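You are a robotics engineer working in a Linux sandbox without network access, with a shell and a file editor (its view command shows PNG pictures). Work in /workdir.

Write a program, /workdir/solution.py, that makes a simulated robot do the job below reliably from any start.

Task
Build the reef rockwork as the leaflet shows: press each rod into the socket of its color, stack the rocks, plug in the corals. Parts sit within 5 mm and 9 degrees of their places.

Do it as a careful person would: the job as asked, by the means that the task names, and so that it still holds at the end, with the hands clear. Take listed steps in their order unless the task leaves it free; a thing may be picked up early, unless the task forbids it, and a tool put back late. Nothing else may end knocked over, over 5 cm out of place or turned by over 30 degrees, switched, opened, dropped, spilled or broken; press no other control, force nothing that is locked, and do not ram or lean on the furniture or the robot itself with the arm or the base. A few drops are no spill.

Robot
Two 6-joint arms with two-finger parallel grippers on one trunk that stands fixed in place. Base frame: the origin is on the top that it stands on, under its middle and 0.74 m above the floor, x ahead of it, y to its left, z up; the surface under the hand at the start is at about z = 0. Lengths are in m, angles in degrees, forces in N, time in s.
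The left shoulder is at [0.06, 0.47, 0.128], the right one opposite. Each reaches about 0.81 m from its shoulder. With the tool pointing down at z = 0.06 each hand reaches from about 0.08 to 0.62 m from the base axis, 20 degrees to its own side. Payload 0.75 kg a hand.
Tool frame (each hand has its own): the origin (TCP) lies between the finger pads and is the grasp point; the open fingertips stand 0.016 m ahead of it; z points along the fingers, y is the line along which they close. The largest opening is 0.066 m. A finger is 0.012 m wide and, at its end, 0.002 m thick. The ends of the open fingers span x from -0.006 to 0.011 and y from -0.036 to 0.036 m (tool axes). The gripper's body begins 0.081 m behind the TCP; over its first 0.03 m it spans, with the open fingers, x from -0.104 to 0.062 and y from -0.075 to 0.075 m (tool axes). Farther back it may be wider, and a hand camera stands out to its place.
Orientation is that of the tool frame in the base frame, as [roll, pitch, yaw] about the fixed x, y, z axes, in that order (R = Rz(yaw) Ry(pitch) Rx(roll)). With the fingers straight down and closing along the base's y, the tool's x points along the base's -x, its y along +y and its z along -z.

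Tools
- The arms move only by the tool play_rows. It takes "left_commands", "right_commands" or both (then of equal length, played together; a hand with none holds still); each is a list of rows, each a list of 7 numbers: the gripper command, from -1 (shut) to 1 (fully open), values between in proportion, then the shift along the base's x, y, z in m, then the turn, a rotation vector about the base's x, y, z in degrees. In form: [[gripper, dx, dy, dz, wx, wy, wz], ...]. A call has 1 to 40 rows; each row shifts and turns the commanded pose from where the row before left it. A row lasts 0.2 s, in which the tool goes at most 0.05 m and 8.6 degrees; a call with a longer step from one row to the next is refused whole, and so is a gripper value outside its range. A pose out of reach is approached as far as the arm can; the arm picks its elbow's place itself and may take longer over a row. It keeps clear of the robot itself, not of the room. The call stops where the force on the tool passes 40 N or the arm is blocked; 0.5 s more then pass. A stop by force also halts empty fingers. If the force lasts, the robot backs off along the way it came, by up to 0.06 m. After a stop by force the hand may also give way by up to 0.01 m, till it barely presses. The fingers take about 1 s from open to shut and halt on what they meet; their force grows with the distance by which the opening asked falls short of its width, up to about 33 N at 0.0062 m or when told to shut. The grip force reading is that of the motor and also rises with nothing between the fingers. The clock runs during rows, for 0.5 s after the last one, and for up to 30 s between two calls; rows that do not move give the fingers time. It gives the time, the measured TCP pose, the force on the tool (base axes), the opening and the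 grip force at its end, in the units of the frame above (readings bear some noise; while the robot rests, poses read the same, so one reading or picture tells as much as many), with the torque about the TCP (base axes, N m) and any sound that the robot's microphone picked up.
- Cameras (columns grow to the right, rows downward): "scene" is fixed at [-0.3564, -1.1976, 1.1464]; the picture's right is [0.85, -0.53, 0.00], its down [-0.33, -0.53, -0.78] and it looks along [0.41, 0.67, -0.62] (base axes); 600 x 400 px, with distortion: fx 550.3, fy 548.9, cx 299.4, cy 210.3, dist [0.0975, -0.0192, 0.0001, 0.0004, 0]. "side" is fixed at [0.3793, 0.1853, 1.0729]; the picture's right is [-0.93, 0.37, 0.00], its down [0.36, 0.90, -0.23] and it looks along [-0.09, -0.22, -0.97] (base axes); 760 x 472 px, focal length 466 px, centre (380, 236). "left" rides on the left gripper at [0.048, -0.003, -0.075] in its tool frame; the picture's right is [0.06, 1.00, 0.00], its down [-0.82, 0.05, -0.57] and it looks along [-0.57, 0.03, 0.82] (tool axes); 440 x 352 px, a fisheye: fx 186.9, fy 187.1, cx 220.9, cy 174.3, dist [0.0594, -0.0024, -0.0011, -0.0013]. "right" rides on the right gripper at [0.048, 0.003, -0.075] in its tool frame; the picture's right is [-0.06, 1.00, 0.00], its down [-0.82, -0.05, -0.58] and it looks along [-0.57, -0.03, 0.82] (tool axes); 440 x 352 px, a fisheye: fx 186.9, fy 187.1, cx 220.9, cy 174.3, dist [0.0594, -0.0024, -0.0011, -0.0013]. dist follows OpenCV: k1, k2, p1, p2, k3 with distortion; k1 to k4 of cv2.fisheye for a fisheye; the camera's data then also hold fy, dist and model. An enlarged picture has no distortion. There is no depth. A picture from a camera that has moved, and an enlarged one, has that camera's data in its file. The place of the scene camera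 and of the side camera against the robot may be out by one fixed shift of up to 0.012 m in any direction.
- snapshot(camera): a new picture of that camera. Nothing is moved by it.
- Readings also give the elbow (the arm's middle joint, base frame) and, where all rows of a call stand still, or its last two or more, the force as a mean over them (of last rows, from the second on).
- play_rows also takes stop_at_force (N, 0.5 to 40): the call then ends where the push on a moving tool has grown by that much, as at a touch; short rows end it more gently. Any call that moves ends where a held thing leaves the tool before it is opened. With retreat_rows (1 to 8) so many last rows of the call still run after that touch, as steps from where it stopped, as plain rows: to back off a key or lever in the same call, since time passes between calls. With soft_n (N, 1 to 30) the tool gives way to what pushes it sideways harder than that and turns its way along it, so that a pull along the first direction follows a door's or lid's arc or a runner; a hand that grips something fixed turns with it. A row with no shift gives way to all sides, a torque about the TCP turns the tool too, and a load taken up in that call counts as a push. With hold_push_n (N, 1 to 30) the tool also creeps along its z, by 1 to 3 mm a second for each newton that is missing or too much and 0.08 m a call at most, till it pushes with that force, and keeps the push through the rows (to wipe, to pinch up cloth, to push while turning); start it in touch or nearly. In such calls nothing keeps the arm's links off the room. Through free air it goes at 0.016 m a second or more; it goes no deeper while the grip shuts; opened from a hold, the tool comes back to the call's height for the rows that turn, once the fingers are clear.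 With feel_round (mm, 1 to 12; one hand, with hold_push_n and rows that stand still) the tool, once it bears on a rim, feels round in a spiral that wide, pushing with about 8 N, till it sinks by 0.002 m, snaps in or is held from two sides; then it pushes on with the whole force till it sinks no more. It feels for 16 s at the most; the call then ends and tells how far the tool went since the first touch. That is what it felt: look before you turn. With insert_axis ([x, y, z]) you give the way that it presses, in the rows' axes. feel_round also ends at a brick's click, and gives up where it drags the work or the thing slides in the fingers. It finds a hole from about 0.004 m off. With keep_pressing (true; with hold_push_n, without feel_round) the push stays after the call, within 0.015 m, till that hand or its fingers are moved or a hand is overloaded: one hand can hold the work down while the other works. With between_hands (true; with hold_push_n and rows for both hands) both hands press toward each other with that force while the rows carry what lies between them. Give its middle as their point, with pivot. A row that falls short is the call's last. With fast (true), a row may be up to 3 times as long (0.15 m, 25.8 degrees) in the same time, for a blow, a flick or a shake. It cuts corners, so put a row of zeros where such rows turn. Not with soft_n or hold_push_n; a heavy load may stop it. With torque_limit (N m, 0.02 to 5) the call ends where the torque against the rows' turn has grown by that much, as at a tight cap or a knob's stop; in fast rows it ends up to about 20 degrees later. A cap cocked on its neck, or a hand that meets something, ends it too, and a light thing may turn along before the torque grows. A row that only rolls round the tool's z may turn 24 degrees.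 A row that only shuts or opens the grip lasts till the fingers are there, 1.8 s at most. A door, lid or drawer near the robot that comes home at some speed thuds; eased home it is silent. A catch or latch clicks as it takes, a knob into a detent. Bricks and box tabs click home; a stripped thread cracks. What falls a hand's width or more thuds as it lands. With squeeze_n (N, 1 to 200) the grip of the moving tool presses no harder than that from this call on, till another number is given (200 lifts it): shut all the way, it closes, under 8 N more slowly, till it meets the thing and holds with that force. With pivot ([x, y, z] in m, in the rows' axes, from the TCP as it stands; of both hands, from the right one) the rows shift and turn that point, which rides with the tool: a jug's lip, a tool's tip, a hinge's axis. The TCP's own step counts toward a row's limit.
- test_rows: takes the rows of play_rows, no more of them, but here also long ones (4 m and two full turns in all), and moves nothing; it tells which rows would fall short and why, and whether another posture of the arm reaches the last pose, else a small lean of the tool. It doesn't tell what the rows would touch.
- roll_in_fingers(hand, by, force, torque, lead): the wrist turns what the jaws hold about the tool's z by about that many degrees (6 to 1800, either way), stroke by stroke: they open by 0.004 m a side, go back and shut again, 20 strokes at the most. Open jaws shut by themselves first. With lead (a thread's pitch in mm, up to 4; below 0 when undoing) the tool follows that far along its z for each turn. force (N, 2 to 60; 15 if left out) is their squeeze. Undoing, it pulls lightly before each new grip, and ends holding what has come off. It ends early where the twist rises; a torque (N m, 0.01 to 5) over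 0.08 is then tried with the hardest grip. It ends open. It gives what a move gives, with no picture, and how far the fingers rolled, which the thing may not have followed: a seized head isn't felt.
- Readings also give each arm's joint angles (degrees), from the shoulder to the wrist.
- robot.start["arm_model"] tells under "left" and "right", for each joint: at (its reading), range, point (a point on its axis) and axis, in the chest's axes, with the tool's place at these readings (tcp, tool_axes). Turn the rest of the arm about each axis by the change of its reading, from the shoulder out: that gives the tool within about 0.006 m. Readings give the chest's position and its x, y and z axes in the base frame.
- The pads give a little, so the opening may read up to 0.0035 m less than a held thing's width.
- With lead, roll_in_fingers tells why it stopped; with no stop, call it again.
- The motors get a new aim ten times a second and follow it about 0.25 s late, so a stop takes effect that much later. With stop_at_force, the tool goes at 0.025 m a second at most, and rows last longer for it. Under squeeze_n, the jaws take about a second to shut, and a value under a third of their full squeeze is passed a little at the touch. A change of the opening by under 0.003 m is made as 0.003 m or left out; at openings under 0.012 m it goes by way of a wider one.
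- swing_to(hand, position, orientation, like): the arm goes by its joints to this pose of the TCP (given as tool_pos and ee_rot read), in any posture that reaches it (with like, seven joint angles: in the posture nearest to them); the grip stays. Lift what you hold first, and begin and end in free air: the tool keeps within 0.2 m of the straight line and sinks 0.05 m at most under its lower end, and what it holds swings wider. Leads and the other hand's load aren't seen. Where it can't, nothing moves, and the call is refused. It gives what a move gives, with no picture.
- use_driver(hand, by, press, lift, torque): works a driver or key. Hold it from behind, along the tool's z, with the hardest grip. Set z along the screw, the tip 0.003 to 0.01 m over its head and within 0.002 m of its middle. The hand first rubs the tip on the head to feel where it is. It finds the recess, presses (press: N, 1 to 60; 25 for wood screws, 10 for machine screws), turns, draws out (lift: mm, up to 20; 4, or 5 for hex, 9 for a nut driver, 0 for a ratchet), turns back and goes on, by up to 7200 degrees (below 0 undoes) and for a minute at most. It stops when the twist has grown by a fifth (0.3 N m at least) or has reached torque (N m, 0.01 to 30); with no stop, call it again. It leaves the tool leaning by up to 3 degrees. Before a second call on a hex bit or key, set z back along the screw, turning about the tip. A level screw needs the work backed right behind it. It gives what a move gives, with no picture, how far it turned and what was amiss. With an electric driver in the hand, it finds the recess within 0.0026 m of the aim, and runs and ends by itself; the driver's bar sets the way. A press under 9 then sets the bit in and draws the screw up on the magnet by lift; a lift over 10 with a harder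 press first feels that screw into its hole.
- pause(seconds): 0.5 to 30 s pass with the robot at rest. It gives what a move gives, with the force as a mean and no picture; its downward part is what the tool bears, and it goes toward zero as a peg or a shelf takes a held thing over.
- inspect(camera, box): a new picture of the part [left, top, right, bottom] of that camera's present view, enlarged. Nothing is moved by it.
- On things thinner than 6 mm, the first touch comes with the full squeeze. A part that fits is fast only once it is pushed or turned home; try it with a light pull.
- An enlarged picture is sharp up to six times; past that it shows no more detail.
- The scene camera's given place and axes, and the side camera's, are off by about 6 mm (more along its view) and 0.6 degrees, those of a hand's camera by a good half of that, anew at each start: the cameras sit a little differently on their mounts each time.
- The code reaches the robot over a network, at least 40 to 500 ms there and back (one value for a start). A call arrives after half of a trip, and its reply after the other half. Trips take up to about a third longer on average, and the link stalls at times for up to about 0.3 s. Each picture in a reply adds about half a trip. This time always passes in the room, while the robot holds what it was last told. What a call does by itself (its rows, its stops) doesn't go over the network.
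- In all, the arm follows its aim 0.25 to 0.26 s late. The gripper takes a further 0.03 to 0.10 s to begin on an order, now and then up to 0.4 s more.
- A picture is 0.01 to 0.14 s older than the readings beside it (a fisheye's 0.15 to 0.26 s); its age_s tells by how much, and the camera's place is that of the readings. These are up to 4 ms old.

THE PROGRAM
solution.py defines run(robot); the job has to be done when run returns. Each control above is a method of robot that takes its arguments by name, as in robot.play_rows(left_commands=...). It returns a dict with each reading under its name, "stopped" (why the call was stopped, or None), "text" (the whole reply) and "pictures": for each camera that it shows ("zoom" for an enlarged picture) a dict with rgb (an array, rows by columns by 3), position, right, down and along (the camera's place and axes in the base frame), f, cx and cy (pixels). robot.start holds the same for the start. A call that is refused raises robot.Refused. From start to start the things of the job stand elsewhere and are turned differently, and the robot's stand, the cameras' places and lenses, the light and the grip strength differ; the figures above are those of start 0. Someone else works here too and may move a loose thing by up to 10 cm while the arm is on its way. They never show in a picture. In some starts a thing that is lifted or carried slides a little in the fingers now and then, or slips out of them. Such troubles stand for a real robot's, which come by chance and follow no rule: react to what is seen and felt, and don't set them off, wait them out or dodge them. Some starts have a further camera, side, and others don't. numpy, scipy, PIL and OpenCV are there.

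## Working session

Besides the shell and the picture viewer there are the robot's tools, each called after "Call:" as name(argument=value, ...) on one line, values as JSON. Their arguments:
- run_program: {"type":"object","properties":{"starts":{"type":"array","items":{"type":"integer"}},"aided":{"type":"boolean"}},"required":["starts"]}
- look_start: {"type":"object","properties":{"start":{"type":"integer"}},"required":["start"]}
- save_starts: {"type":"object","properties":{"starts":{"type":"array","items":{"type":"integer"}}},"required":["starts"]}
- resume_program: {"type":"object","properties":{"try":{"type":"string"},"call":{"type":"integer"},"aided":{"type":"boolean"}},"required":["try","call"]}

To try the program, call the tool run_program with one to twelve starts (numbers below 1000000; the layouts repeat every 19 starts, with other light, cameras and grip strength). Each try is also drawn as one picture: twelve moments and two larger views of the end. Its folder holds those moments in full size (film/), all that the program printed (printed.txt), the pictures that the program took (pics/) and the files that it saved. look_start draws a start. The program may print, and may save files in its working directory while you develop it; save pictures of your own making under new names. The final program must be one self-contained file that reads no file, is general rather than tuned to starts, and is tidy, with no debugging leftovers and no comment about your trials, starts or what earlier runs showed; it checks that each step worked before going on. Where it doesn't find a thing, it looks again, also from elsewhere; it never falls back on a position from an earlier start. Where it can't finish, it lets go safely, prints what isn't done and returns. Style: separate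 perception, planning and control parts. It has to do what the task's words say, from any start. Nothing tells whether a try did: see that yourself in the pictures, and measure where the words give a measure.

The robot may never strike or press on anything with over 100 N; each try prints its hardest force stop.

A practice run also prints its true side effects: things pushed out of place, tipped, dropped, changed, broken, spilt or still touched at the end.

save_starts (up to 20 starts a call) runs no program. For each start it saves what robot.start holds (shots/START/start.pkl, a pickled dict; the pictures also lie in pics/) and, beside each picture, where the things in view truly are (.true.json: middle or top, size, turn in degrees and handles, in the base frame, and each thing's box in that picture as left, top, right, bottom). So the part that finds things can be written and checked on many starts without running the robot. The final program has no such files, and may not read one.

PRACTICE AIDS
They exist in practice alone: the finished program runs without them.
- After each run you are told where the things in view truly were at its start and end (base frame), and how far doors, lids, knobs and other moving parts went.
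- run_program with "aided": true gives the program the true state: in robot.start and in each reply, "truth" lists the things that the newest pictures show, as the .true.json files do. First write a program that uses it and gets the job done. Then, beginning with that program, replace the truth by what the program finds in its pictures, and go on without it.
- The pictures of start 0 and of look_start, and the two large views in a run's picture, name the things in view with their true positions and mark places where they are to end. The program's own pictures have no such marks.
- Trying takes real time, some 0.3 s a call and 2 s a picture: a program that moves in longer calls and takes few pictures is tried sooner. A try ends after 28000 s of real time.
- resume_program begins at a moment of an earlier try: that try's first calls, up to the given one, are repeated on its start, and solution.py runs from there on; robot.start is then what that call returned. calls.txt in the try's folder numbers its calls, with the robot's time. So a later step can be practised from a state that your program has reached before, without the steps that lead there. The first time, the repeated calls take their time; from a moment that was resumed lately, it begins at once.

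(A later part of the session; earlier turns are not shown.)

```bash
cd /workdir; awk '$1>=200 && $1<=530' runs/022_start334/trace.txt | cut -c1-330
```

```text
 201  458  held a0.72 s0.74 n102 gap 54.3 d [ 0.9  0.7 -0.8] [ 0.1  0.4 -0.8] err [-2.7  5.5 -3.6] tilt 2/1 yaw 2 62
 205  469  plate a0.99 s0.24 n246 err [-4.   3.5  0. ] tilt 0/0 yaw 1 [63, 64]
 205  469  built orange rod a0.98 s0.83 n143 d [-0.5  0.   0.7] err [-4.8  3.3  0.7] tilt 0/0 [63, 64]
 207  473  held a0.79 s0.73 n101 gap 54.3 d [ 0.3  0.  -0.5] [-0.2  0.1  0.2] err [-3.7  3.7 -1.3] tilt 0/1 yaw 1 65
 210  480  settle [-0.3 -0.8  0.1]
 230  510  down [-0.3 -0.8 92.1] 0:0(-0.3 -0.4 88.7) 0:-0(0.2 1.3 85.2) 0:-0(0.9 1.1 82.1) 0:-1(-0.2 1.6 71.2) 0:0(0.3 1.1 59.8) 0:-0(-0.1 0.9 49.4) 0:0(0.5 0.7 38.7) 0:1(-0.4 0.8 28.4) 0:1(-0.4 1.0 19.4) 0:0(-0.6 1.2 8.9) 0:0(-0.5 1.1 7.0) 0:0(-0.5 0.9 5.3) 0:0(-1.3 0.1 3.6) 0:1(-1.6 0.2 2.6) 0:0(-1.3 0.2 1.5) 0:1(-1.3 0.3 0.1)
 235  518  plate a0.83 s0.43 n422 err [-3.3  1.2  0. ] tilt 0/0 yaw 1 [66, 67]
 235  518  built white rock a0.81 s1.00 n276 d [-1.6  1.  -1.6] err [-4.   4.1 -1.6] tilt 1/0 yaw 1 [66, 67]
 235  518  check False 4.0 -1.6 1.4 TRUE [-0.3 -2.8  0. ] t0 y0
 235  518 == white rock real 552
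 235  518  carry left pitch -25 roll 0  0s
 237  522  close a0.94 s0.91 n125 d [-0.4 -0.2  0.1] err [-4.4  3.8 -1.6] tilt 1/0 yaw 1 68
 239  527  settle [-0.5  0.4 -0.5]
 246  539  down [-2.   2.  -1.3] 0:11(-1.4 2.2 -2.2) 0:11(-1.4 2.2 -2.2) 5:13(-1.4 2.1 -2.2) 0:-0(-1.6 2.8 -2.0)
 251  548  plate a0.85 s0.21 n206 err [-4.1  2.6  0. ] tilt 0/0 yaw 1 [69, 70]
 251  548  built white rock a0.82 s1.00 n276 d [-1.1  2.6 -1.6] err [-4.2  3.3 -1.6] tilt 1/0 yaw 1 [69, 70]
 251  548  check True 1.2 -1.6 0.9 TRUE [-0.2 -1.8  0. ] t0 y0
 251  548 == beige rock real 585
 251  548  carry right pitch 10 roll 0  0s
 256  567  track beige rock a0.95 s0.99 n274 d [-1.1  1.  -1.7] err [-3.   2.3 -1.7] tilt 0/0 yaw 1 [71, 72]
 256  567  track purple rock a0.89 s0.34 n94 d [-0.2  0.6 -0.5] err [-0.6  0.9 -0.5] tilt 0/0 yaw 2 [71, 72]
 256  567  carry right pitch 10 roll 0  0s
 258  570  close a0.96 s1.00 n138 d [ 0.1 -0.1  0.3] err [-2.8  2.2 -1.4] tilt 1/0 yaw 1 73
 260  575  settle [-0.6  0.2 -0.2]
 265  583  held a0.95 s0.73 n101 gap 52.1 d [-0.1 -0.9  0.3] [ 0.5 -0.2 -0.4] err [-2.9  2.2 -1.4] tilt 1/0 yaw 1 74
 269  593  plate a1.00 s0.16 n166 err [-3.6  3.5  0. ] tilt 0/0 yaw 1 [75, 76]
 269  593  built yellow rod a1.00 s0.73 n98 d [-0.3  0.1  0. ] err [-3.4  3.6  0. ] tilt 0/0 [75, 76]
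 271  596  held a0.94 s0.73 n101 gap 52.1 d [ 0.1  0.  -0.1] [-0.1  0.   0.1] err [-1.2  4.1 -1.8] tilt 1/1 yaw 0 77
 275  606  settle [ 0.  -0.6  0.2]
 294  634  down [ 0.  -0.6 60.2] 0:1(0.0 -1.0 53.0) 0:0(0.6 0.1 48.9) 0:0(0.2 -1.0 36.0) 0:-0(0.5 -1.0 26.0) 0:0(0.7 -1.0 15.3) 0:1(0.6 -0.7 13.7) 0:0(0.4 -0.8 11.7) 0:0(0.5 -0.7 10.0) 0:0(0.5 -0.8 8.3) 0:0(0.3 -1.0 5.5) 0:0(0.3 -0.9 4.5) 0:0(0.3 -0.9 3.5) 0:0(0.4 -0.9 2.4) 0:-0(0.3 -0.9 1.3) 0:0(0.3 -0.9 -0.5) 0:1(0.3 -0.7 -1.6
 299  641  plate a0.89 s0.24 n244 err [-3.7  3.2  0. ] tilt 0/0 yaw 1 [78, 79]
 299  641  built beige rock a0.96 s1.00 n276 d [ 0.6 -1.5 -1.5] err [-1.9  4.1 -1.5] tilt 0/0 yaw 1 [78, 79]
 299  641  check True 1.4 -1.5 0.8 TRUE [ 2.  -1.4  0. ] t0 y0
 299  641 == purple rock real 691
 299  641  carry right pitch -0 roll 0  0s
 303  654  track purple rock a0.97 s1.00 n276 d [-0.6  1.3 -2.3] err [-0.9  1.8 -2.3] tilt 0/0 yaw 0 [80, 81]
 303  654  track plate a1.00 s0.03 n28 d [-2.   7.5  0. ] err [-5.7 10.7  0. ] tilt 0/0 yaw 1 [80, 81]
 303  654  carry right pitch -0 roll 0  0s
 305  658  close a0.98 s1.00 n138 d [-0.2  0.2  1.2] err [-0.7  1.9 -1.1] tilt 1/0 yaw 1 82
 308  665  settle [-0.5  0.1  2.2]
 313  673  held a0.93 s0.72 n100 gap 51.8 d [-0.1  0.2  0.3] [ 0.3 -0.2  0.4] err [-1.   1.8 -1.8] tilt 1/0 yaw 1 83
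 317  683  plate a0.91 s0.19 n227 err [-4.   3.3  0. ] tilt 0/0 yaw 1 [84, 85]
 317  683  built green rod a0.92 s0.78 n112 d [-0.7  0.3 -0.8] err [-3.3  3.7 -0.9] tilt 1/0 [84, 85]
 319  687  held a0.87 s0.72 n100 gap 51.8 d [ 0.   0.  -0.1] [-0.1 -0.   0.1] err [-2.7  1.9 -1.4] tilt 0/1 yaw 1 86
 323  696  settle [-0.7  0.7 -1.2]
 345  729  down [-0.7  0.7 72.8] 0:-0(-0.8 0.8 71.4) 0:1(-0.5 0.8 69.5) 0:-1(-0.6 1.1 68.3) 0:1(-0.7 0.8 66.4) 0:0(-1.2 0.6 63.6) 0:1(-1.0 0.4 52.5) 0:0(-1.0 0.5 42.5) 0:-0(-1.1 0.5 33.2) 0:0(-0.9 0.3 24.9) 0:1(-1.1 0.0 15.4) 0:0(-0.8 -0.1 14.7) 5:2(-0.9 -0.3 11.9) 5:1(-0.7 -0.3 8.2) 0:0(-0.8 -0.3 5.0) 0:-0(-0.8 -0.3 4.0) 0:0(-0
 350  737  plate a0.83 s0.30 n343 err [-4.2  3.2  0. ] tilt 0/0 yaw 1 [87, 88]
 350  737  built purple rock a0.93 s1.00 n276 d [-0.8 -0.7 -1.5] err [-2.4  2.3 -1.5] tilt 2/0 yaw 1 [87, 88]
 350  737  check True 1.0 -1.5 1.7 TRUE [-0.1 -0.6 -0. ] t0 y0
 350  737 == long arch rock real 812
 350  737  carry left pitch -0 roll 0  0s
 354  751 ** moved long arch rock [0.334, 0.354, 0.015] -92.0 0 -> [0.314, 0.41, 0.015] -92.0 0
 355  751  track long arch rock a0.50 s0.95 n314 d [ 0.4 -0.1 -1.4] err [ 11.5 -52.1  -1.4] tilt 0/0 yaw 1 [89, 90]
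 355  751 locate long arch rock a0.40 s0.71 n235 err [-8.9  3.9 -2.2] tilt 0/0 yaw -180 2s [89, 90]
 355  751  track plate a0.67 s0.33 n317 d [-1.4  0.3  0. ] err [-5.7  3.5  0. ] tilt 0/0 yaw 1 [89, 90]
 355  751  track holder a0.91 s0.74 n169 d [-1.  -0.2 -1.5]  [89, 90]
 355  751  track grey rock a0.56 s0.50 n138 d [ 0.2 -0.9 -4.6] err [-7.8  4.3 -4.6] tilt 0/0 yaw 158 [89, 90]
 355  751  carry left pitch -0 roll 0  0s
 357  758  close a0.05 s1.00 n166 d [ 0.9 -1.8  0.1] err [ 12.4 -53.9  -1.3] tilt 0/0 yaw -0 91
 357  758 PRINT long arch rock: it has moved
 358  762 == long arch rock real 835
 358  762  carry left pitch -0 roll 0  0s
 362  768  track long arch rock a0.06 s0.93 n310 d [ 2.7 -1.8 -3.8] err [ 14.2 -53.9  -3.8] tilt 0/0 yaw 6 [92, 93]
 362  768 locate long arch rock a0.92 s0.81 n270 err [-9.   3.6 -1.7] tilt 0/0 yaw 180 2s [92, 93]
 362  768  track holder a0.90 s0.53 n120 d [ 1.2  0.  -0.6]  [92, 93]
 362  768  track grey rock a0.61 s0.64 n178 d [ 1.6 -1.6 -8. ] err [-6.5  3.6 -8. ] tilt 0/0 yaw 179 [92, 93]
 362  768  carry left pitch -0 roll 0  0s
 364  778  close a0.94 s1.00 n166 d [ 0.2  0.1 -0.3] err [-8.8  3.6 -2. ] tilt 0/0 yaw -180 94
 367  785  settle [-0.9  0.1  0.2]
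 371  792  held a0.97 s0.79 n131 gap 26.9 d [-0.3  0.6 -0.6] [-0.4 -0.2  0.5] err [-8.3  3.6 -1.5] tilt 1/0 yaw -179 95
 375  805  plate a0.95 s0.62 n775 err [-4.2  3.   0. ] tilt 0/0 yaw 1 [96, 97]
 375  805  built orange rod a0.99 s0.53 n80 d [-0.5 -0.1  0.7] err [-5.   2.8  0.7] tilt 0/0 [96, 97]
 375  805  built yellow rod a0.76 s0.30 n45 d [0.  0.3 0.2] err [-3.9  3.5  0.2] tilt 0/0 [96, 97]
 377  810  held a0.94 s0.80 n132 gap 26.9 d [ 0.   0.1 -0.1] [-0.6  0.1  0.1] err [-3.7  2.9 -1.3] tilt 0/1 yaw -179 98
 378  812  settle [-0.6  0.3 -1.3]
 389  829  down [-0.6  0.3 48.7] 0:-0(0.0 -0.3 44.7) 0:0(-0.1 0.2 40.8) 0:-0(0.1 -0.5 28.5) 0:-1(-0.1 -0.4 15.6) 0:-1(0.4 -0.7 11.2) 0:1(-0.1 0.2 7.3) 0:0(0.1 -0.3 2.8) 0:3(0.1 -0.0 -0.7) 0:11(0.2 -0.2 -0.8) 5:2(0.3 -0.2 -0.7) 0:-4(0.4 -0.3 -0.6)
 394  837  plate a0.98 s0.50 n623 err [-3.8  3.1  0. ] tilt 0/0 yaw 1 [99, 100]
 394  837  built long arch rock a0.72 s1.00 n332 d [ 0.4  0.7 -0.9] err [-4.   3.2 -0.9] tilt 0/0 yaw -179 [99, 100]
 394  837  check True 0.7 -0.9 0.3 TRUE [-0.4 -0.4  0. ] t0 y-180
 394  837 == pink rock real 927
 394  837  carry left pitch -0 roll 0  0s
 398  846  track pink rock a0.94 s1.00 n276 d [-0.5 -0.6 -3.3] err [-5.6  4.7 -3.3] tilt 0/0 yaw 1 [101, 102]
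 398  846  track plate a0.58 s0.26 n240 d [-1.  1.  0.] err [-4.8  4.1  0. ] tilt 0/0 yaw 3 [101, 102]
 398  846  carry left pitch -0 roll 0  0s
 400  850  close a0.99 s1.00 n138 d [0.1 0.2 0.5] err [-5.4  4.9 -2.9] tilt 0/0 yaw 1 103
 402  855  settle [-0.2 -0.8 -0. ]
 406  862  held a0.94 s0.72 n99 gap 46.8 d [-1.  -0.5 -0.1] [ 0.2 -0.3 -0.2] err [-4.9  5.1 -2.6] tilt 0/0 yaw -0 104
 410  870  plate a0.86 s0.15 n152 err [-3.7  3.1  0. ] tilt 0/0 yaw 1 [105, 106]
 410  870  built orange rod a1.00 s0.27 n45 d [-0.2 -0.   0.6] err [-4.5  2.9  0.6] tilt 0/0 [105, 106]
 412  874  held a0.98 s0.72 n99 gap 46.8 d [ 0.1 -0.1 -0.1] [ 0.2  0.  -0. ] err [-5.9  3.8 -1.7] tilt 1/1 yaw -0 107
 416  883  settle [-0.   0.5  0.1]
 425  896  down [-0.   0.5 20.1] 0:1(0.4 -0.3 16.6) 0:-0(0.7 -0.5 12.6) 0:2(0.5 0.0 8.9) 0:1(1.3 -0.5 5.1) 0:1(1.1 -0.4 1.8) 0:4(0.8 0.1 -1.4) 0:11(0.8 0.1 -1.4) 5:1(0.9 0.1 -1.3) 0:-2(1.0 0.0 -1.2)
 430  904  plate a0.93 s0.31 n324 err [-4.2  3.4  0. ] tilt 0/0 yaw 1 [108, 109]
 430  904  built pink rock a0.97 s1.00 n276 d [ 0.9  1.  -1.3] err [-5.4  3.9 -1.3] tilt 0/0 yaw 1 [108, 109]
 430  904  check True 1.5 -1.3 0.3 TRUE [0.2 1.2 0. ] t0 y0
 430  904 == grey rock real 1012
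 430  904  carry left pitch 10 roll 0  0s
 434  914  track grey rock a0.85 s1.00 n276 d [-0.9  0.5 -2.9] err [-8.2  5.2 -2.9] tilt 0/0 yaw 0 [110, 111]
 434  914  carry left pitch 10 roll 0  0s
 436  918  close a0.96 s1.00 n138 d [-0.  -0.1 -0.8] err [-8.3  5.1 -3.7] tilt 0/0 yaw 1 112
 438  923  settle [-0.9  0.7 -0.8]
 442  930  held a0.88 s0.67 n93 gap 47.3 d [-0.1 -0.9 -0.6] [ 0.1 -0.3 -0.3] err [-7.7  4.8 -3.8] tilt 0/0 yaw 1 113
 446  941  plate a0.92 s0.17 n198 err [-3.1  3.6  0. ] tilt 0/0 yaw 1 [114, 115]
 446  941  built green rod a1.00 s0.34 n52 d [-0.3 -0.3 -0.1] err [-2.4  3.5 -0.1] tilt 0/0 [114, 115]
 448  944  held a0.92 s0.67 n93 gap 47.3 d [ 0.2  0.  -0.3] [-0.   0.  -0.2] err [-2.1  3.1 -2.2] tilt 0/1 yaw 1 116
 452  954  settle [ 0.3  1.  -0.6]
 467  976  down [ 0.3  1.  23.4] 0:2(0.6 0.8 21.1) 0:0(1.0 0.4 19.4) 0:1(1.1 0.4 17.3) 0:1(1.1 -0.2 15.8) 0:0(0.8 0.2 13.3) 0:1(1.0 0.2 11.3) 0:1(0.7 0.2 9.3) 0:1(0.7 0.2 7.8) 0:0(0.9 0.1 5.0) 0:2(0.8 -0.1 2.7) 0:1(1.1 -0.2 0.3) 0:7(1.0 -0.5 -1.2) 0:9(1.2 -0.6 -1.3) 5:6(1.2 -0.7 -1.3) 0:-1(1.4 -0.5 -1.2)
 472  983  plate a0.96 s0.15 n182 err [-3.7  4.   0. ] tilt 0/0 yaw 1 [117, 118]
 472  983  built grey rock a0.97 s1.00 n276 d [ 1.4  0.2 -1.5] err [-2.8  3.  -1.5] tilt 0/0 yaw 1 [117, 118]
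 472  983  check True 1.6 -1.5 0.3 TRUE [-0.6  2.5 -0. ] t0 y0
 472  983 == teal staghorn coral real 1120
 472  983  carry right pitch 45 roll 0  1s
 477 1000  track teal staghorn coral a0.87 s1.00 n150 d [-0.8 -1.2 -1.9] err [-2.   4.1 -2.4] tilt 0/0 [119, 120]
 477 1000  track holder a0.92 s0.62 n130 d [-2.3 -4.  -4.1]  [119, 120]
 477 1000  track orange polyp coral a0.53 s0.46 n73 d [-0.4 -7.7 -0.4] err [-0.9 -3.2 -0.4] tilt 0/0 [119, 120]
 477 1000  carry right pitch 45 roll 0  1s
 480 1006  close a0.90 s1.00 n89 d [0.5 0.2 0.2] err [-1.4  4.2 -2.2] tilt 0/0 121
 484 1016  settle [-0.5  0.6 -0.8]
 488 1023  held a0.86 s0.58 n59 gap 24.4 d [ 0.3  0.  -1. ] [-0.1  0.1  0.2] err [-1.5  5.  -1.6] tilt 1/1 122
 492 1035  plate a0.91 s0.18 n205 err [-3.  3.  0.] tilt 0/0 yaw 1 [123, 124]
 492 1035  built pink rock a0.91 s0.71 n197 d [ 0.1 -0.2  0.3] err [-4.1  3.3 -0.9] tilt 0/0 yaw 1 [123, 124]
 494 1039  held a0.86 s0.58 n59 gap 24.4 d [ 0.4  0.1 -1.4] [-0.  -0.2  0.1] err [-3.9  1.1  0.7] tilt 1/0 125
 498 1048  settle [-0.2 -0.2  0.2]
 504 1058  down [-0.2 -0.2 19.2] 0:1(0.0 -0.2 15.4) 0:1(-0.3 0.3 11.9) 0:7(-0.2 1.5 11.4) 5:4(-0.5 0.8 11.1) 10:11(-0.7 0.5 10.6) 0:1(-1.1 1.0 10.6)
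 504 1058 PRINT teal staghorn coral: it does not go in
 505 1060 ** moved pink rock [0.228, 0.185, 0.106] -82.0 0 -> [0.227, 0.184, 0.119] -81.0 1
 506 1062 ** moved pink rock [0.227, 0.184, 0.119] -81.0 1 -> [0.315, 0.123, 0.14] -68.0 6
 508 1066 ** moved pink rock [0.314, 0.123, 0.141] -68.0 6 -> [0.195, 0.186, 0.177] -66.0 6
 509 1066  plate a0.06 s0.17 n207 err [-1.6 19.7  0. ] tilt 0/0 yaw 1 [126, 127]
 509 1066  built pink rock a0.01 s0.79 n196 d [ 0.9 -1.1 -0.8] err [ 28.8   0.2 -72.7] tilt 0/6 yaw -16 [126, 127]
 509 1066  supports FAIL
 509 1066 PRINT teal staghorn coral: looking for the plate
 510 1071 ** moved pink rock [0.196, 0.186, 0.177] -66.0 6 -> [0.28, 0.05, 0.165] -88.0 20
 513 1073  track plate a0.62 s0.63 n805 d [-0.2 -0.2  0. ] err [-3.3  2.9  0. ] tilt 0/0 yaw 1 [128, 129]
 513 1073 locate plate None  1s [128, 129]
 514 1079 ** moved pink rock [0.279, 0.048, 0.165] -88.0 20 -> [0.176, 0.206, 0.169] -87.0 10
 516 1082 ** moved pink rock [0.176, 0.206, 0.17] -87.0 10 -> [0.224, 0.175, 0.138] -70.0 3
 517 1082  plate a0.09 s0.18 n217 err [-1.9  7.2  0. ] tilt 0/0 yaw 1 [130, 131]
 517 1082  built pink rock a0.10 s0.71 n196 d [-0.1  1.4  1.6] err [ -0.4  13.6 -31.3] tilt 0/3 yaw -13 [130, 131]
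 517 1082  supports FAIL
 517 1082 PRINT teal staghorn coral: looking for the plate
 518 1088 ** moved pink rock [0.224, 0.175, 0.138] -70.0 3 -> [0.234, 0.146, 0.181] -154.0 32
 521 1091  track plate a0.67 s0.69 n857 d [0.2 0.  0. ] err [-3.1  2.9  0. ] tilt 0/0 yaw 1 [132, 133]
 522 1097 ** moved pink rock [0.229, 0.144, 0.179] -153.0 32 -> [0.318, 0.113, 0.13] -86.0 12
 524 1100 ** moved pink rock [0.318, 0.113, 0.13] -86.0 12 -> [0.186, 0.189, 0.16] -61.0 5
 525 1100  plate a0.05 s0.20 n250 err [-11.3  15.4  -0. ] tilt 0/0 yaw 1 [134, 135]
 525 1100  built pink rock a0.05 s0.81 n223 d [ 1.8 -1.5 -1.6] err [ 39.4  -3.4 -56.5] tilt 0/5 yaw -21 [134, 135]
 525 1100  supports FAIL
 525 1100 PRINT teal staghorn coral: looking for the plate
 525 1100 PRINT teal staghorn coral: the right arm cannot get a view of the plate
 526 1106 ** moved pink rock [0.186, 0.189, 0.16] -61.0 5 -> [0.082, 0.195, 0.042] -44.0 4
 527 1106  held a0.58 s0.56 n57 gap 24.1 d [ 0.3 -0.1 -0.2] [ 0.1  0.6 -0. ] err [-3.5  0.4  2.1] tilt 1/2 136
 528 1109 ** moved pink rock [0.081, 0.195, 0.041] -44.0 4 -> [0.08, 0.2, 0.016] -46.0 1
 530 1113  down [-4.3  2.3 36.3] 0:-2(-3.9 -0.8 35.8) 0:1(-4.0 -1.4 36.0)
```

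View /workdir/runs/022_start19/film.png

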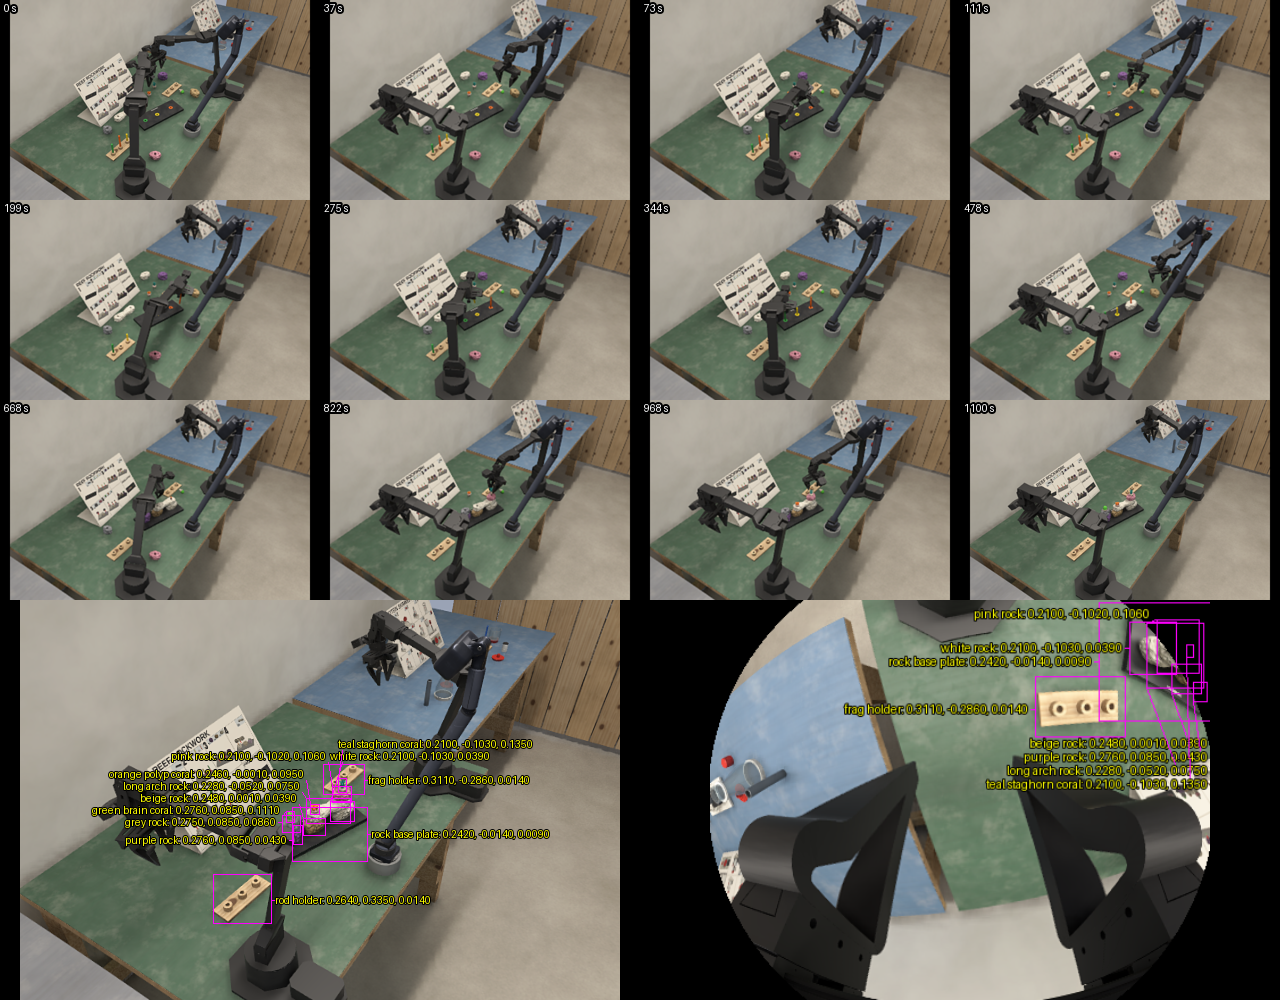

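```bash
cd /workdir; grep -E "==|down|!!|PRINT|check|\*\*|calib|END" runs/022_start19/trace.txt | sed 's/0:-\?[0-2]([^)]*) //g' | cut -c1-360; awk '$1<200' runs/022_start334/trace.txt | grep -E "==|down|!!|PRINT|check|\*\*" | cut -c1-360
```

```text
  69  131 calibrate [0.15, 0.26, 0.6] 59 err [ 2.8 -1.2  0. ] tilt 0/0 yaw 0
  69  131 == orange rod real 156
 100  215 !! None ['heard: snap']
 101  217  down [-0.4 -0.3 17.6] 0:6(0.1 -1.8 9.3) 5:2(-0.4 0.2 4.0) 0:4(-0.1 -1.4 -0.7) 0:7(0.3 -3.5 -0.8) 5:5(-0.0 -2.0 -0.5) 10:12(-0.2 -1.8 -0.7) 15:15(0.1 0.4 -1.9) 0:1(0.0 1.1 -2.0)
 106  223  check True 0.0 0.0 0.0 TRUE [-0.5 -0.7  0. ] t0
 106  223 == yellow rod real 243
 134  268  down [ 0.7  0.3 15.7] 0:6(1.0 0.0 10.1) 5:2(0.1 1.1 9.3) 5:4(0.0 1.1 9.3) 10:8(-0.1 1.2 9.0) 0:-0(-0.9 1.1 7.6)
 134  268 PRINT yellow rod: it does not go in
 151  291 !! None ['heard: snap']
 152  292  down [ 0.5  0.3 16. ] 0:5(-0.0 0.3 10.2) 0:7(0.6 -0.9 10.0) 5:2(-1.8 3.6 1.2) 0:6(-1.0 0.4 0.4) 0:7(-0.8 -0.1 0.3) 5:10(-0.3 0.1 -0.9) 0:0(-0.4 0.6 -0.9)
 157  300  check True 0.0 0.0 0.0 TRUE [-0.1  0.1  0. ] t0
 157  300 == green rod real 336
 189  353  down [-0.1 -0.1 15.5] 0:3(0.5 -0.4 -3.7) 0:4(0.6 -0.5 -3.7)
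 194  361  check True 0.0 0.0 0.0 TRUE [-0.9  0.6  1. ] t0
 194  361 == green rod real 406
 204  377 !! None ['heard: snap']
 205  378  down [0.1 0.4 6.1] 0:3(0.1 -0.5 0.2) 0:9(1.1 -1.8 0.0) 5:8(0.8 -1.9 0.1) 10:12(0.2 -1.1 -1.2) 0:-0(0.5 -0.9 -1.2)
 210  385  check True 0.0 0.0 0.0 TRUE [-0.9  0.6  0. ] t0
 210  385 == white rock real 429
 214  399 ** moved white rock [0.56, -0.303, 0.021] 79.0 0 -> [0.56, -0.349, 0.021] 77.0 0
 215  399 ** moved white rock [0.56, -0.349, 0.021] 77.0 0 -> [0.561, -0.391, 0.021] 74.0 0
 217  403 PRINT white rock: it has moved
 218  405 == white rock real 448
 263  466  down [-0.2 -0.6 91.6] 0:-4(-0.7 0.4 -3.1)
 268  472  check True 2.7 -1.5 4.1 TRUE [0.1 0.6 0. ] t0 y4
 268  472 == beige rock real 533
 303  524  down [-0.4  0.2 60.2] 0:4(-0.2 -0.9 -1.7) 0:6(-0.1 -0.8 -1.9) 5:10(0.0 -0.7 -2.0) 0:-2(-0.3 -1.2 -1.7)
 308  530  check True 0.8 -1.0 0.8 TRUE [-0.7 -1.2  0. ] t0 y0
 308  530 == purple rock real 598
 345  590  down [ 0.7  0.3 75.3] 5:7(-0.2 -0.5 -1.5) 0:-1(-0.4 -0.6 -1.4)
 350  595  check True 1.2 -1.6 0.9 TRUE [-1.3  1.6  0. ] t0 y0
 350  595 == long arch rock real 673
 388  662  down [ 0.4  0.5 50.1] 0:5(1.4 -0.3 41.3) 0:7(1.3 -0.2 39.9) 0:4(0.2 0.8 7.0) 0:4(0.2 0.7 6.7) 5:4(0.6 0.6 5.0) 5:7(-0.0 0.1 3.6) 5:9(0.1 0.0 3.1) 0:4(-0.1 0.0 2.9)
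 393  668  check True 1.5 -2.0 0.3 TRUE [-1.1 -1.1  0. ] t0 y0
 393  668 == pink rock real 770
 426  718  down [-0.4  0.2 20.8] 0:8(-0.7 -0.6 -1.9) 5:5(-0.7 -0.4 -1.8) 0:-2(-0.9 0.0 -1.3)
 431  724  check True 3.1 -2.4 2.2 TRUE [0.1 0.6 0. ] t0 y0
 431  724 == grey rock real 840
 467  774  down [ 0.5  0.  24.8] 0:4(-0.2 -0.3 15.4) 0:8(-0.2 0.4 -1.4) 0:9(-0.2 0.3 -1.4) 5:12(-0.2 0.4 -1.4) 0:-1(-0.2 0.3 -1.4)
 472  780  check True 0.8 -1.3 1.2 TRUE [-1.3  1.6  0. ] t0 y0
 472  780 == teal staghorn coral real 922
 511  840  down [-0.4  0.  18.8] 0:7(0.5 0.8 9.9) 0:8(0.7 1.4 9.9) 5:5(0.7 1.0 9.6) 10:9(0.9 0.6 7.9) 10:10(0.6 0.1 5.0) 10:11(0.3 -0.1 3.3) 10:11(0.6 0.0 1.5) 10:13(0.4 0.2 0.1) 10:16(0.4 0.2 0.0) 15:19(0.5 0.2 0.1) 20:26(0.6 0.1 -0.0) 25:31(0.6 -0.0 -0.1) 30:36(0.6 -0.1 -0.2) 0:5(0.5 0.1 -0.0)
 516  846  check True 0.3 -0.8 0.3 TRUE [-0.2 -1.7  0.5] t0
 516  846 == orange polyp coral real 1027
 555  903  down [ 0.   0.7 19.7] 0:5(-0.4 -0.2 9.6) 0:7(0.3 0.1 8.0) 0:7(0.4 0.3 7.6) 5:6(0.3 0.2 7.0) 10:10(-0.1 -0.7 1.3) 5:13(-0.0 -0.6 1.3) 10:15(0.0 -0.6 1.3) 15:19(0.0 -0.6 1.3) 20:25(0.2 -0.7 1.2) 25:32(0.2 -0.7 1.1) 30:39(0.3 -0.8 1.0) 0:-0(0.1 -0.6 1.5)
 560  909  check False 0.1 3.5 0.2 TRUE [-1.1 -0.3  4. ] t1
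 560  909 == orange polyp coral real 1131
 578  944  down [0.4 0.2 3.1] 0:7(0.7 0.0 2.3) 5:8(0.2 0.8 0.3) 5:10(0.2 0.8 0.0) 10:14(0.3 0.8 0.0) 15:19(0.2 0.9 -0.1) 20:24(0.2 0.9 -0.1) 25:30(0.2 1.0 -0.1) 30:33(0.2 1.1 -0.1) 0:1(-0.4 0.9 -0.1)
 583  952  check True 1.1 0.6 0.4 TRUE [-1.4  0.7  1. ] t1
 583  952 == green brain coral real 1203
 612 1010  down [-0.4  0.8 18.6] 0:5(-0.8 1.2 14.7) 5:5(-0.6 0.3 14.4) 10:8(-0.7 0.3 14.3) 0:-0(-0.6 0.1 14.3)
 612 1010 PRINT green brain coral: it does not go in
 641 1049  down [-0.3  1.  20.9] 5:6(1.5 -1.5 8.5) 0:3(1.6 -1.4 8.5) 5:5(1.9 -1.2 8.5) 10:10(1.8 -1.7 8.1) 15:11(1.7 -2.4 4.8) 10:12(1.8 -2.1 1.3) 5:9(1.8 -1.8 1.0) 10:13(1.9 -1.7 0.1) 10:14(2.0 -1.5 0.1) 15:17(1.1 -1.6 -0.6) 20:21(1.6 -1.5 -2.9) 20:22(1.6 -1.5 -3.0) 25:29(1.5 -1.4 -3.2) 0:-1(1.1 -2.1 -2.6)
 646 1055  check True 0.3 0.2 0.5 TRUE [-0.3  1.9  0.5] t0
 646 1055 == green brain coral real 1380
 662 1087  down [-0.1 -0.2  0.2] 0:8(0.3 -0.7 0.2) 5:7(0.3 -0.9 0.3) 10:9(0.2 -0.2 0.1) 15:15(0.2 0.0 -0.2) 20:19(0.3 0.0 -0.3) 25:25(0.6 0.3 -0.5) 30:25(0.3 0.5 -0.7) 0:0(0.1 0.4 -0.6)
 667 1094  check True 0.2 -0.4 0.0 TRUE [-0.3  1.9  0.5] t0
 668 1100 END orange rod [ 0.4 -0.4  0. ] t0
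 668 1100 END yellow rod [0.8 0.4 0. ] t0
 668 1100 END green rod [0. 1. 0.] t0
 668 1100 END white rock [ 0.4 -0.4  0. ] t0 y4
 668 1100 END beige rock [ 1.1 -0.5  0. ] t0 y0
 668 1100 END purple rock [-0.3  1.9  0. ] t0 y0
 668 1100 END long arch rock [-0.5  0.2  0. ] t0 y0
 668 1100 END pink rock [ 1.4 -0.   0. ] t0 y0
 668 1100 END grey rock [-0.7  2.9  0. ] t0 y0
 668 1100 END teal staghorn coral [ 0.4 -0.4  0.5] t0
 668 1100 END orange polyp coral [-1.4  0.7  1. ] t1
 668 1100 END green brain coral [-0.3  1.9  0.5] t0
  69  161 == orange rod real 169
 105  266 !! None ['heard: snap']
 106  268  down [-1.   0.7 14. ] 0:1(-0.8 -0.3 11.0) 0:4(-0.1 -1.2 9.7) 0:7(0.4 -2.1 9.7) 5:1(-0.4 -1.5 8.2) 5:2(-2.4 1.5 4.9) 0:2(-1.8 0.4 1.7) 0:7(-0.2 -1.9 1.2) 5:-0(-0.9 -0.5 1.6) 10:6(-1.1 -0.5 1.5) 15:4(-1.6 1.1 0.2) 0:-5(-3.4 1.6 0.5)
 111  277  check True 0.0 0.0 0.0 TRUE [-0.  -0.8  0. ] t0
 111  277 == yellow rod real 281
 142  337 !! None ['heard: snap']
 143  338  down [-0.2 -0.  16.6] 0:0(-0.5 0.2 12.7) 0:2(-0.6 0.2 8.0) 0:1(-0.9 0.3 3.7) 0:8(-0.2 -0.8 1.5) 0:8(0.1 -1.6 1.5) 5:7(-0.4 -1.7 1.5) 10:10(-1.1 -1.2 1.3) 15:14(-1.4 -0.1 0.2) 0:2(-0.9 -0.1 0.3)
 148  348  check True 0.0 0.0 0.0 TRUE [ 0.1 -0.1  0. ] t0
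 148  348 == green rod real 362
 180  418 !! None ['heard: snap']
 181  419  down [-0.2 -1.2 16. ] 0:1(-0.6 -0.0 11.7) 0:1(-0.7 -0.3 8.3) 0:2(-0.6 -0.5 5.5) 0:2(-1.1 -0.2 1.1) 0:8(-0.6 -1.7 1.0) 5:6(-0.6 -1.6 1.0) 10:13(-0.4 -0.9 0.0) 0:3(-0.2 -0.6 0.2)
 186  428  check True 0.0 0.0 0.0 TRUE [0.1 0.4 0. ] t0
 186  428 == white rock real 447
```

```bash
cd /workdir; awk '$1>=470' runs/022_start19/trace.txt | grep -vE "down|settle" | cut -c1-200; awk '$1<=72' runs/022_start19/trace.txt | cut -c1-150
```

```text
 472  780  plate a0.96 s0.30 n348 err [ 2.8 -0.3  0. ] tilt 0/0 yaw 0 [119, 120]
 472  780  built grey rock a0.78 s1.00 n276 d [ 0.1 -0.9 -1.3] err [ 4.1 -0.5 -1.3] tilt 1/0 yaw 0 [119, 120]
 472  780  check True 0.8 -1.3 1.2 TRUE [-1.3  1.6  0. ] t0 y0
 472  780 == teal staghorn coral real 922
 472  780  carry right pitch 20 roll 0  1s
 477  793  track teal staghorn coral a0.94 s1.00 n160 d [-0.  -0.5 -0.8] err [ 3.2 -0.7 -1.3] tilt 0/0 [121, 122]
 477  793  track holder a0.00 s0.00 n0 d [0. 0. 0.]  [121, 122]
 477  793  track orange polyp coral a0.81 s1.00 n155 d [0.6 0.1 0. ] err [ 2.9 -0.8  0. ] tilt 0/0 [121, 122]
 477  793  carry right pitch 20 roll 0  1s
 480  798  close a0.89 s1.00 n76 d [-0.  -0.1  0.4] err [ 3.2 -0.8 -0.9] tilt 0/0 123
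 486  808  held a0.90 s0.45 n40 gap 24.4 d [ 0.8 -0.1 -0.2] [-0.   0.2  0. ] err [ 2.9 -0.9 -0.6] tilt 1/1 124
 490  814  plate a0.92 s0.14 n167 err [3.1 1.5 0. ] tilt 0/0 yaw 1 [125, 126]
 490  814  built pink rock a0.90 s0.60 n165 d [-0.1 -0.4  1.1] err [ 3.  -2.1 -1.3] tilt 1/0 yaw -0 [125, 126]
 492  817  held a0.92 s0.44 n39 gap 24.4 d [ 0.2 -0.  -0.3] [ 0.1  0.3 -0. ] err [ 3.  -1.3 -0.3] tilt 1/1 127
 516  846  plate a0.80 s0.38 n430 err [4.3 2.8 0. ] tilt 0/0 yaw 1 [128, 129]
 516  846  built teal staghorn coral a0.85 s1.00 n147 d [ 1.8  1.1 -0.8] err [ 2.9  0.  -1.3] tilt 0/0 [128, 129]
 516  846  check True 0.3 -0.8 0.3 TRUE [-0.2 -1.7  0.5] t0
 516  846 == orange polyp coral real 1027
 516  846  carry right pitch 20 roll 0  1s
 521  855  track orange polyp coral a0.94 s1.00 n140 d [-0.  -0.1 -0.7] err [ 2.9 -0.8 -0.7] tilt 0/0 [130, 131]
 521  855  track holder a1.00 s0.08 n16 d [ 0.4 -1.1  0. ]  [130, 131]
 521  855  carry right pitch 20 roll 0  1s
 524  860  close a0.92 s1.00 n66 d [ 0.2 -0.1 -0.1] err [ 3.1 -0.9 -0.8] tilt 0/0 132
 531  870  held a0.97 s0.45 n34 gap 24.1 d [-0.2 -0.5 -0.2] [ 0.7  0.2 -0.2] err [ 3.1 -0.9 -0.5] tilt 1/2 133
 535  876  plate a0.89 s0.18 n227 err [ 2.2 -0.   0. ] tilt 0/0 yaw 0 [134, 135]
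 535  876  built long arch rock a0.91 s0.45 n149 d [ 0.5 -0.3  0.1] err [ 3.6 -1.5 -1.9] tilt 0/0 yaw 1 [134, 135]
 537  879  held a1.00 s0.45 n34 gap 24.1 d [ 0.1 -0.1 -0.1] [ 0.3  0.1 -0.1] err [ 2.8 -0.7 -0.9] tilt 1/2 136
 560  909  plate a0.92 s0.17 n209 err [ 2.7 -0.5  0. ] tilt 0/0 yaw 0 [137, 138]
 560  909  built orange polyp coral a0.87 s1.00 n134 d [ 0.6 -0.5  2.5] err [ 3.  -1.  -0.5] tilt 0/1 [137, 138]
 560  909  check False 0.1 3.5 0.2 TRUE [-1.1 -0.3  4. ] t1
 560  909 == orange polyp coral real 1131
 560  909  carry left pitch 20 roll 0  1s
 564  923  close a0.84 s0.94 n67 d [-0.1  0.  -0.4] err [ 2.9 -0.9 -0.9] tilt 0/1 139
 583  952  plate a0.92 s0.13 n171 err [1.9 0.1 0. ] tilt 0/0 yaw 0 [140, 141]
 583  952  built orange polyp coral a0.79 s0.99 n133 d [-1.9  0.9  0.6] err [ 2.  -0.  -0.4] tilt 0/1 [140, 141]
 583  952  check True 1.1 0.6 0.4 TRUE [-1.4  0.7  1. ] t1
 583  952 == green brain coral real 1203
 583  952  carry right pitch 68 roll 0  1s
 589  972  track green brain coral a0.96 s1.00 n174 d [-0.1  0.4  1.5] err [ 3.2 -0.8  0.8] tilt 103/102 [142, 143]
 589  972  track plate a0.67 s0.22 n237 d [-1.   2.8  0. ] err [0.9 2.9 0. ] tilt 0/0 yaw 2 [142, 143]
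 589  972  track holder a0.89 s0.56 n131 d [ 0.7 -0.6 -8.7]  [142, 143]
 589  972  carry right pitch 68 roll 0  1s
 592  978  close a0.99 s1.00 n89 d [-0.1  0.2  0.1] err [ 2.9 -0.6  1.7] tilt 100/102 144
 598  987  held a1.00 s0.61 n54 gap 24.1 d [ 1.1  0.4 -0.1] [-0.2  0.6  0.6] err [ 2.2 -0.1  2.2] tilt 102/100 145
 602  995  plate a0.90 s0.18 n249 err [ 2.5 -0.3  0. ] tilt 0/0 yaw -0 [146, 147]
 602  995  built grey rock a0.87 s0.83 n230 d [ 0.  -0.1 -0.1] err [ 4.3 -0.7 -1.3] tilt 0/0 yaw 0 [146, 147]
 604  998  held a0.95 s0.60 n55 gap 24.1 d [ 0.4  0.  -1. ] [-0.1  0.4  0.2] err [ 4.7 -2.4  0.1] tilt 3/1 148
 612 1010 PRINT green brain coral: it does not go in
 617 1016  plate a0.90 s0.26 n356 err [ 2.9 -0.2  0. ] tilt 0/0 yaw 0 [149, 150]
 617 1016  built grey rock a0.90 s0.93 n256 d [ 0.   0.  -0.5] err [ 4.2 -0.3 -1.8] tilt 0/0 yaw -0 [149, 150]
 619 1020  held a0.89 s0.60 n55 gap 24.1 d [ 0.3  0.  -0.7] [-0.   0.2  0. ] err [ 5.  -3.8  0.4] tilt 3/2 151
 646 1055  plate a0.87 s0.13 n173 err [1.8 0.7 0. ] tilt 0/0 yaw 0 [152, 153]
 646 1055  built green brain coral a0.97 s0.74 n119 d [-0.9  0.7  0.2] err [ 3.5 -0.5 -0.3] tilt 1/0 [152, 153]
 646 1055  check True 0.3 0.2 0.5 TRUE [-0.3  1.9  0.5] t0
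 646 1055 == green brain coral real 1380
 646 1055  carry left pitch 20 roll 0  1s
 649 1067  close a0.99 s0.92 n68 d [-0.5 -0.1 -0. ] err [ 3.  -0.6 -0.3] tilt 1/0 154
 667 1094  plate a0.81 s0.35 n452 err [ 2.6 -0.3  0. ] tilt 0/0 yaw 1 [155, 156]
 667 1094  built green brain coral a0.97 s1.00 n137 d [-0.  -1.  -0.4] err [ 3.2 -1.4 -0.9] tilt 0/0 [155, 156]
 667 1094  check True 0.2 -0.4 0.0 TRUE [-0.3  1.9  0.5] t0
 668 1100 END orange rod [ 0.4 -0.4  0. ] t0
 668 1100 END yellow rod [0.8 0.4 0. ] t0
 668 1100 END green rod [0. 1. 0.] t0
 668 1100 END white rock [ 0.4 -0.4  0. ] t0 y4
 668 1100 END beige rock [ 1.1 -0.5  0. ] t0 y0
 668 1100 END purple rock [-0.3  1.9  0. ] t0 y0
 668 1100 END long arch rock [-0.5  0.2  0. ] t0 y0
 668 1100 END pink rock [ 1.4 -0.   0. ] t0 y0
 668 1100 END grey rock [-0.7  2.9  0. ] t0 y0
 668 1100 END teal staghorn coral [ 0.4 -0.4  0.5] t0
 668 1100 END orange polyp coral [-1.4  0.7  1. ] t1
 668 1100 END green brain coral [-0.3  1.9  0.5] t0
  69  131 calibrate [0.15, 0.26, 0.6] 59 err [ 2.8 -1.2  0. ] tilt 0/0 yaw 0
  69  131 locate leaflet a0.71 s0.49 n728 err [ 9.8 -0.9 -5.2] tilt 2/0 yaw -180 1s 
  69  131 locate holder a0.90 s1.00 n442  1s 
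  69  131 locate holder a0.85 s0.76 n349  1s 
  69  131 locate long arch rock a0.89 s0.89 n592 err [ 2.6 -0.5 -1.2] tilt 0/0 yaw 0 7s 
  69  131 locate orange rod a0.92 s0.76 n256 err [3.9 0.  0. ] tilt 1/0 1s 
  69  131 locate white rock a0.80 s1.00 n552 err [ 2.1 -1.  -1.9] tilt 0/0 yaw 1 4s 
  69  131 locate green rod a0.99 s0.70 n204 err [ 4.   1.2 -1.5] tilt 1/0 1s 
  69  131 locate beige rock a0.96 s0.90 n498 err [ 2.3  0.4 -1.8] tilt 0/0 yaw 0 2s 
  69  131 locate purple rock a0.93 s0.89 n464 err [ 2.3 -0.6 -2.2] tilt 1/0 yaw -3 3s 
  69  131 locate yellow rod a0.94 s0.66 n173 err [ 4.1  0.  -0.6] tilt 1/0 1s 
  69  131 locate pink rock a0.88 s1.00 n552 err [ 2.6 -2.2 -0.7] tilt 0/0 yaw 0 3s 
  69  131 locate grey rock a0.82 s1.00 n552 err [ 3.5 -1.1 -0.5] tilt 0/0 yaw -1 3s 
  69  131 locate teal staghorn coral a0.84 s1.00 n309 err [ 3.1 -0.3  2.8] tilt 0/0 3s 
  69  131 locate green brain coral a0.84 s1.00 n343 err [ 1.9 -0.6  1.8] tilt 98/102 3s 
  69  131 locate orange polyp coral a0.92 s1.00 n298 err [ 2.3 -0.8  3.4] tilt 0/0 3s 
  69  131 == orange rod real 156
  69  131  carry left pitch 20 roll 0  2s
```

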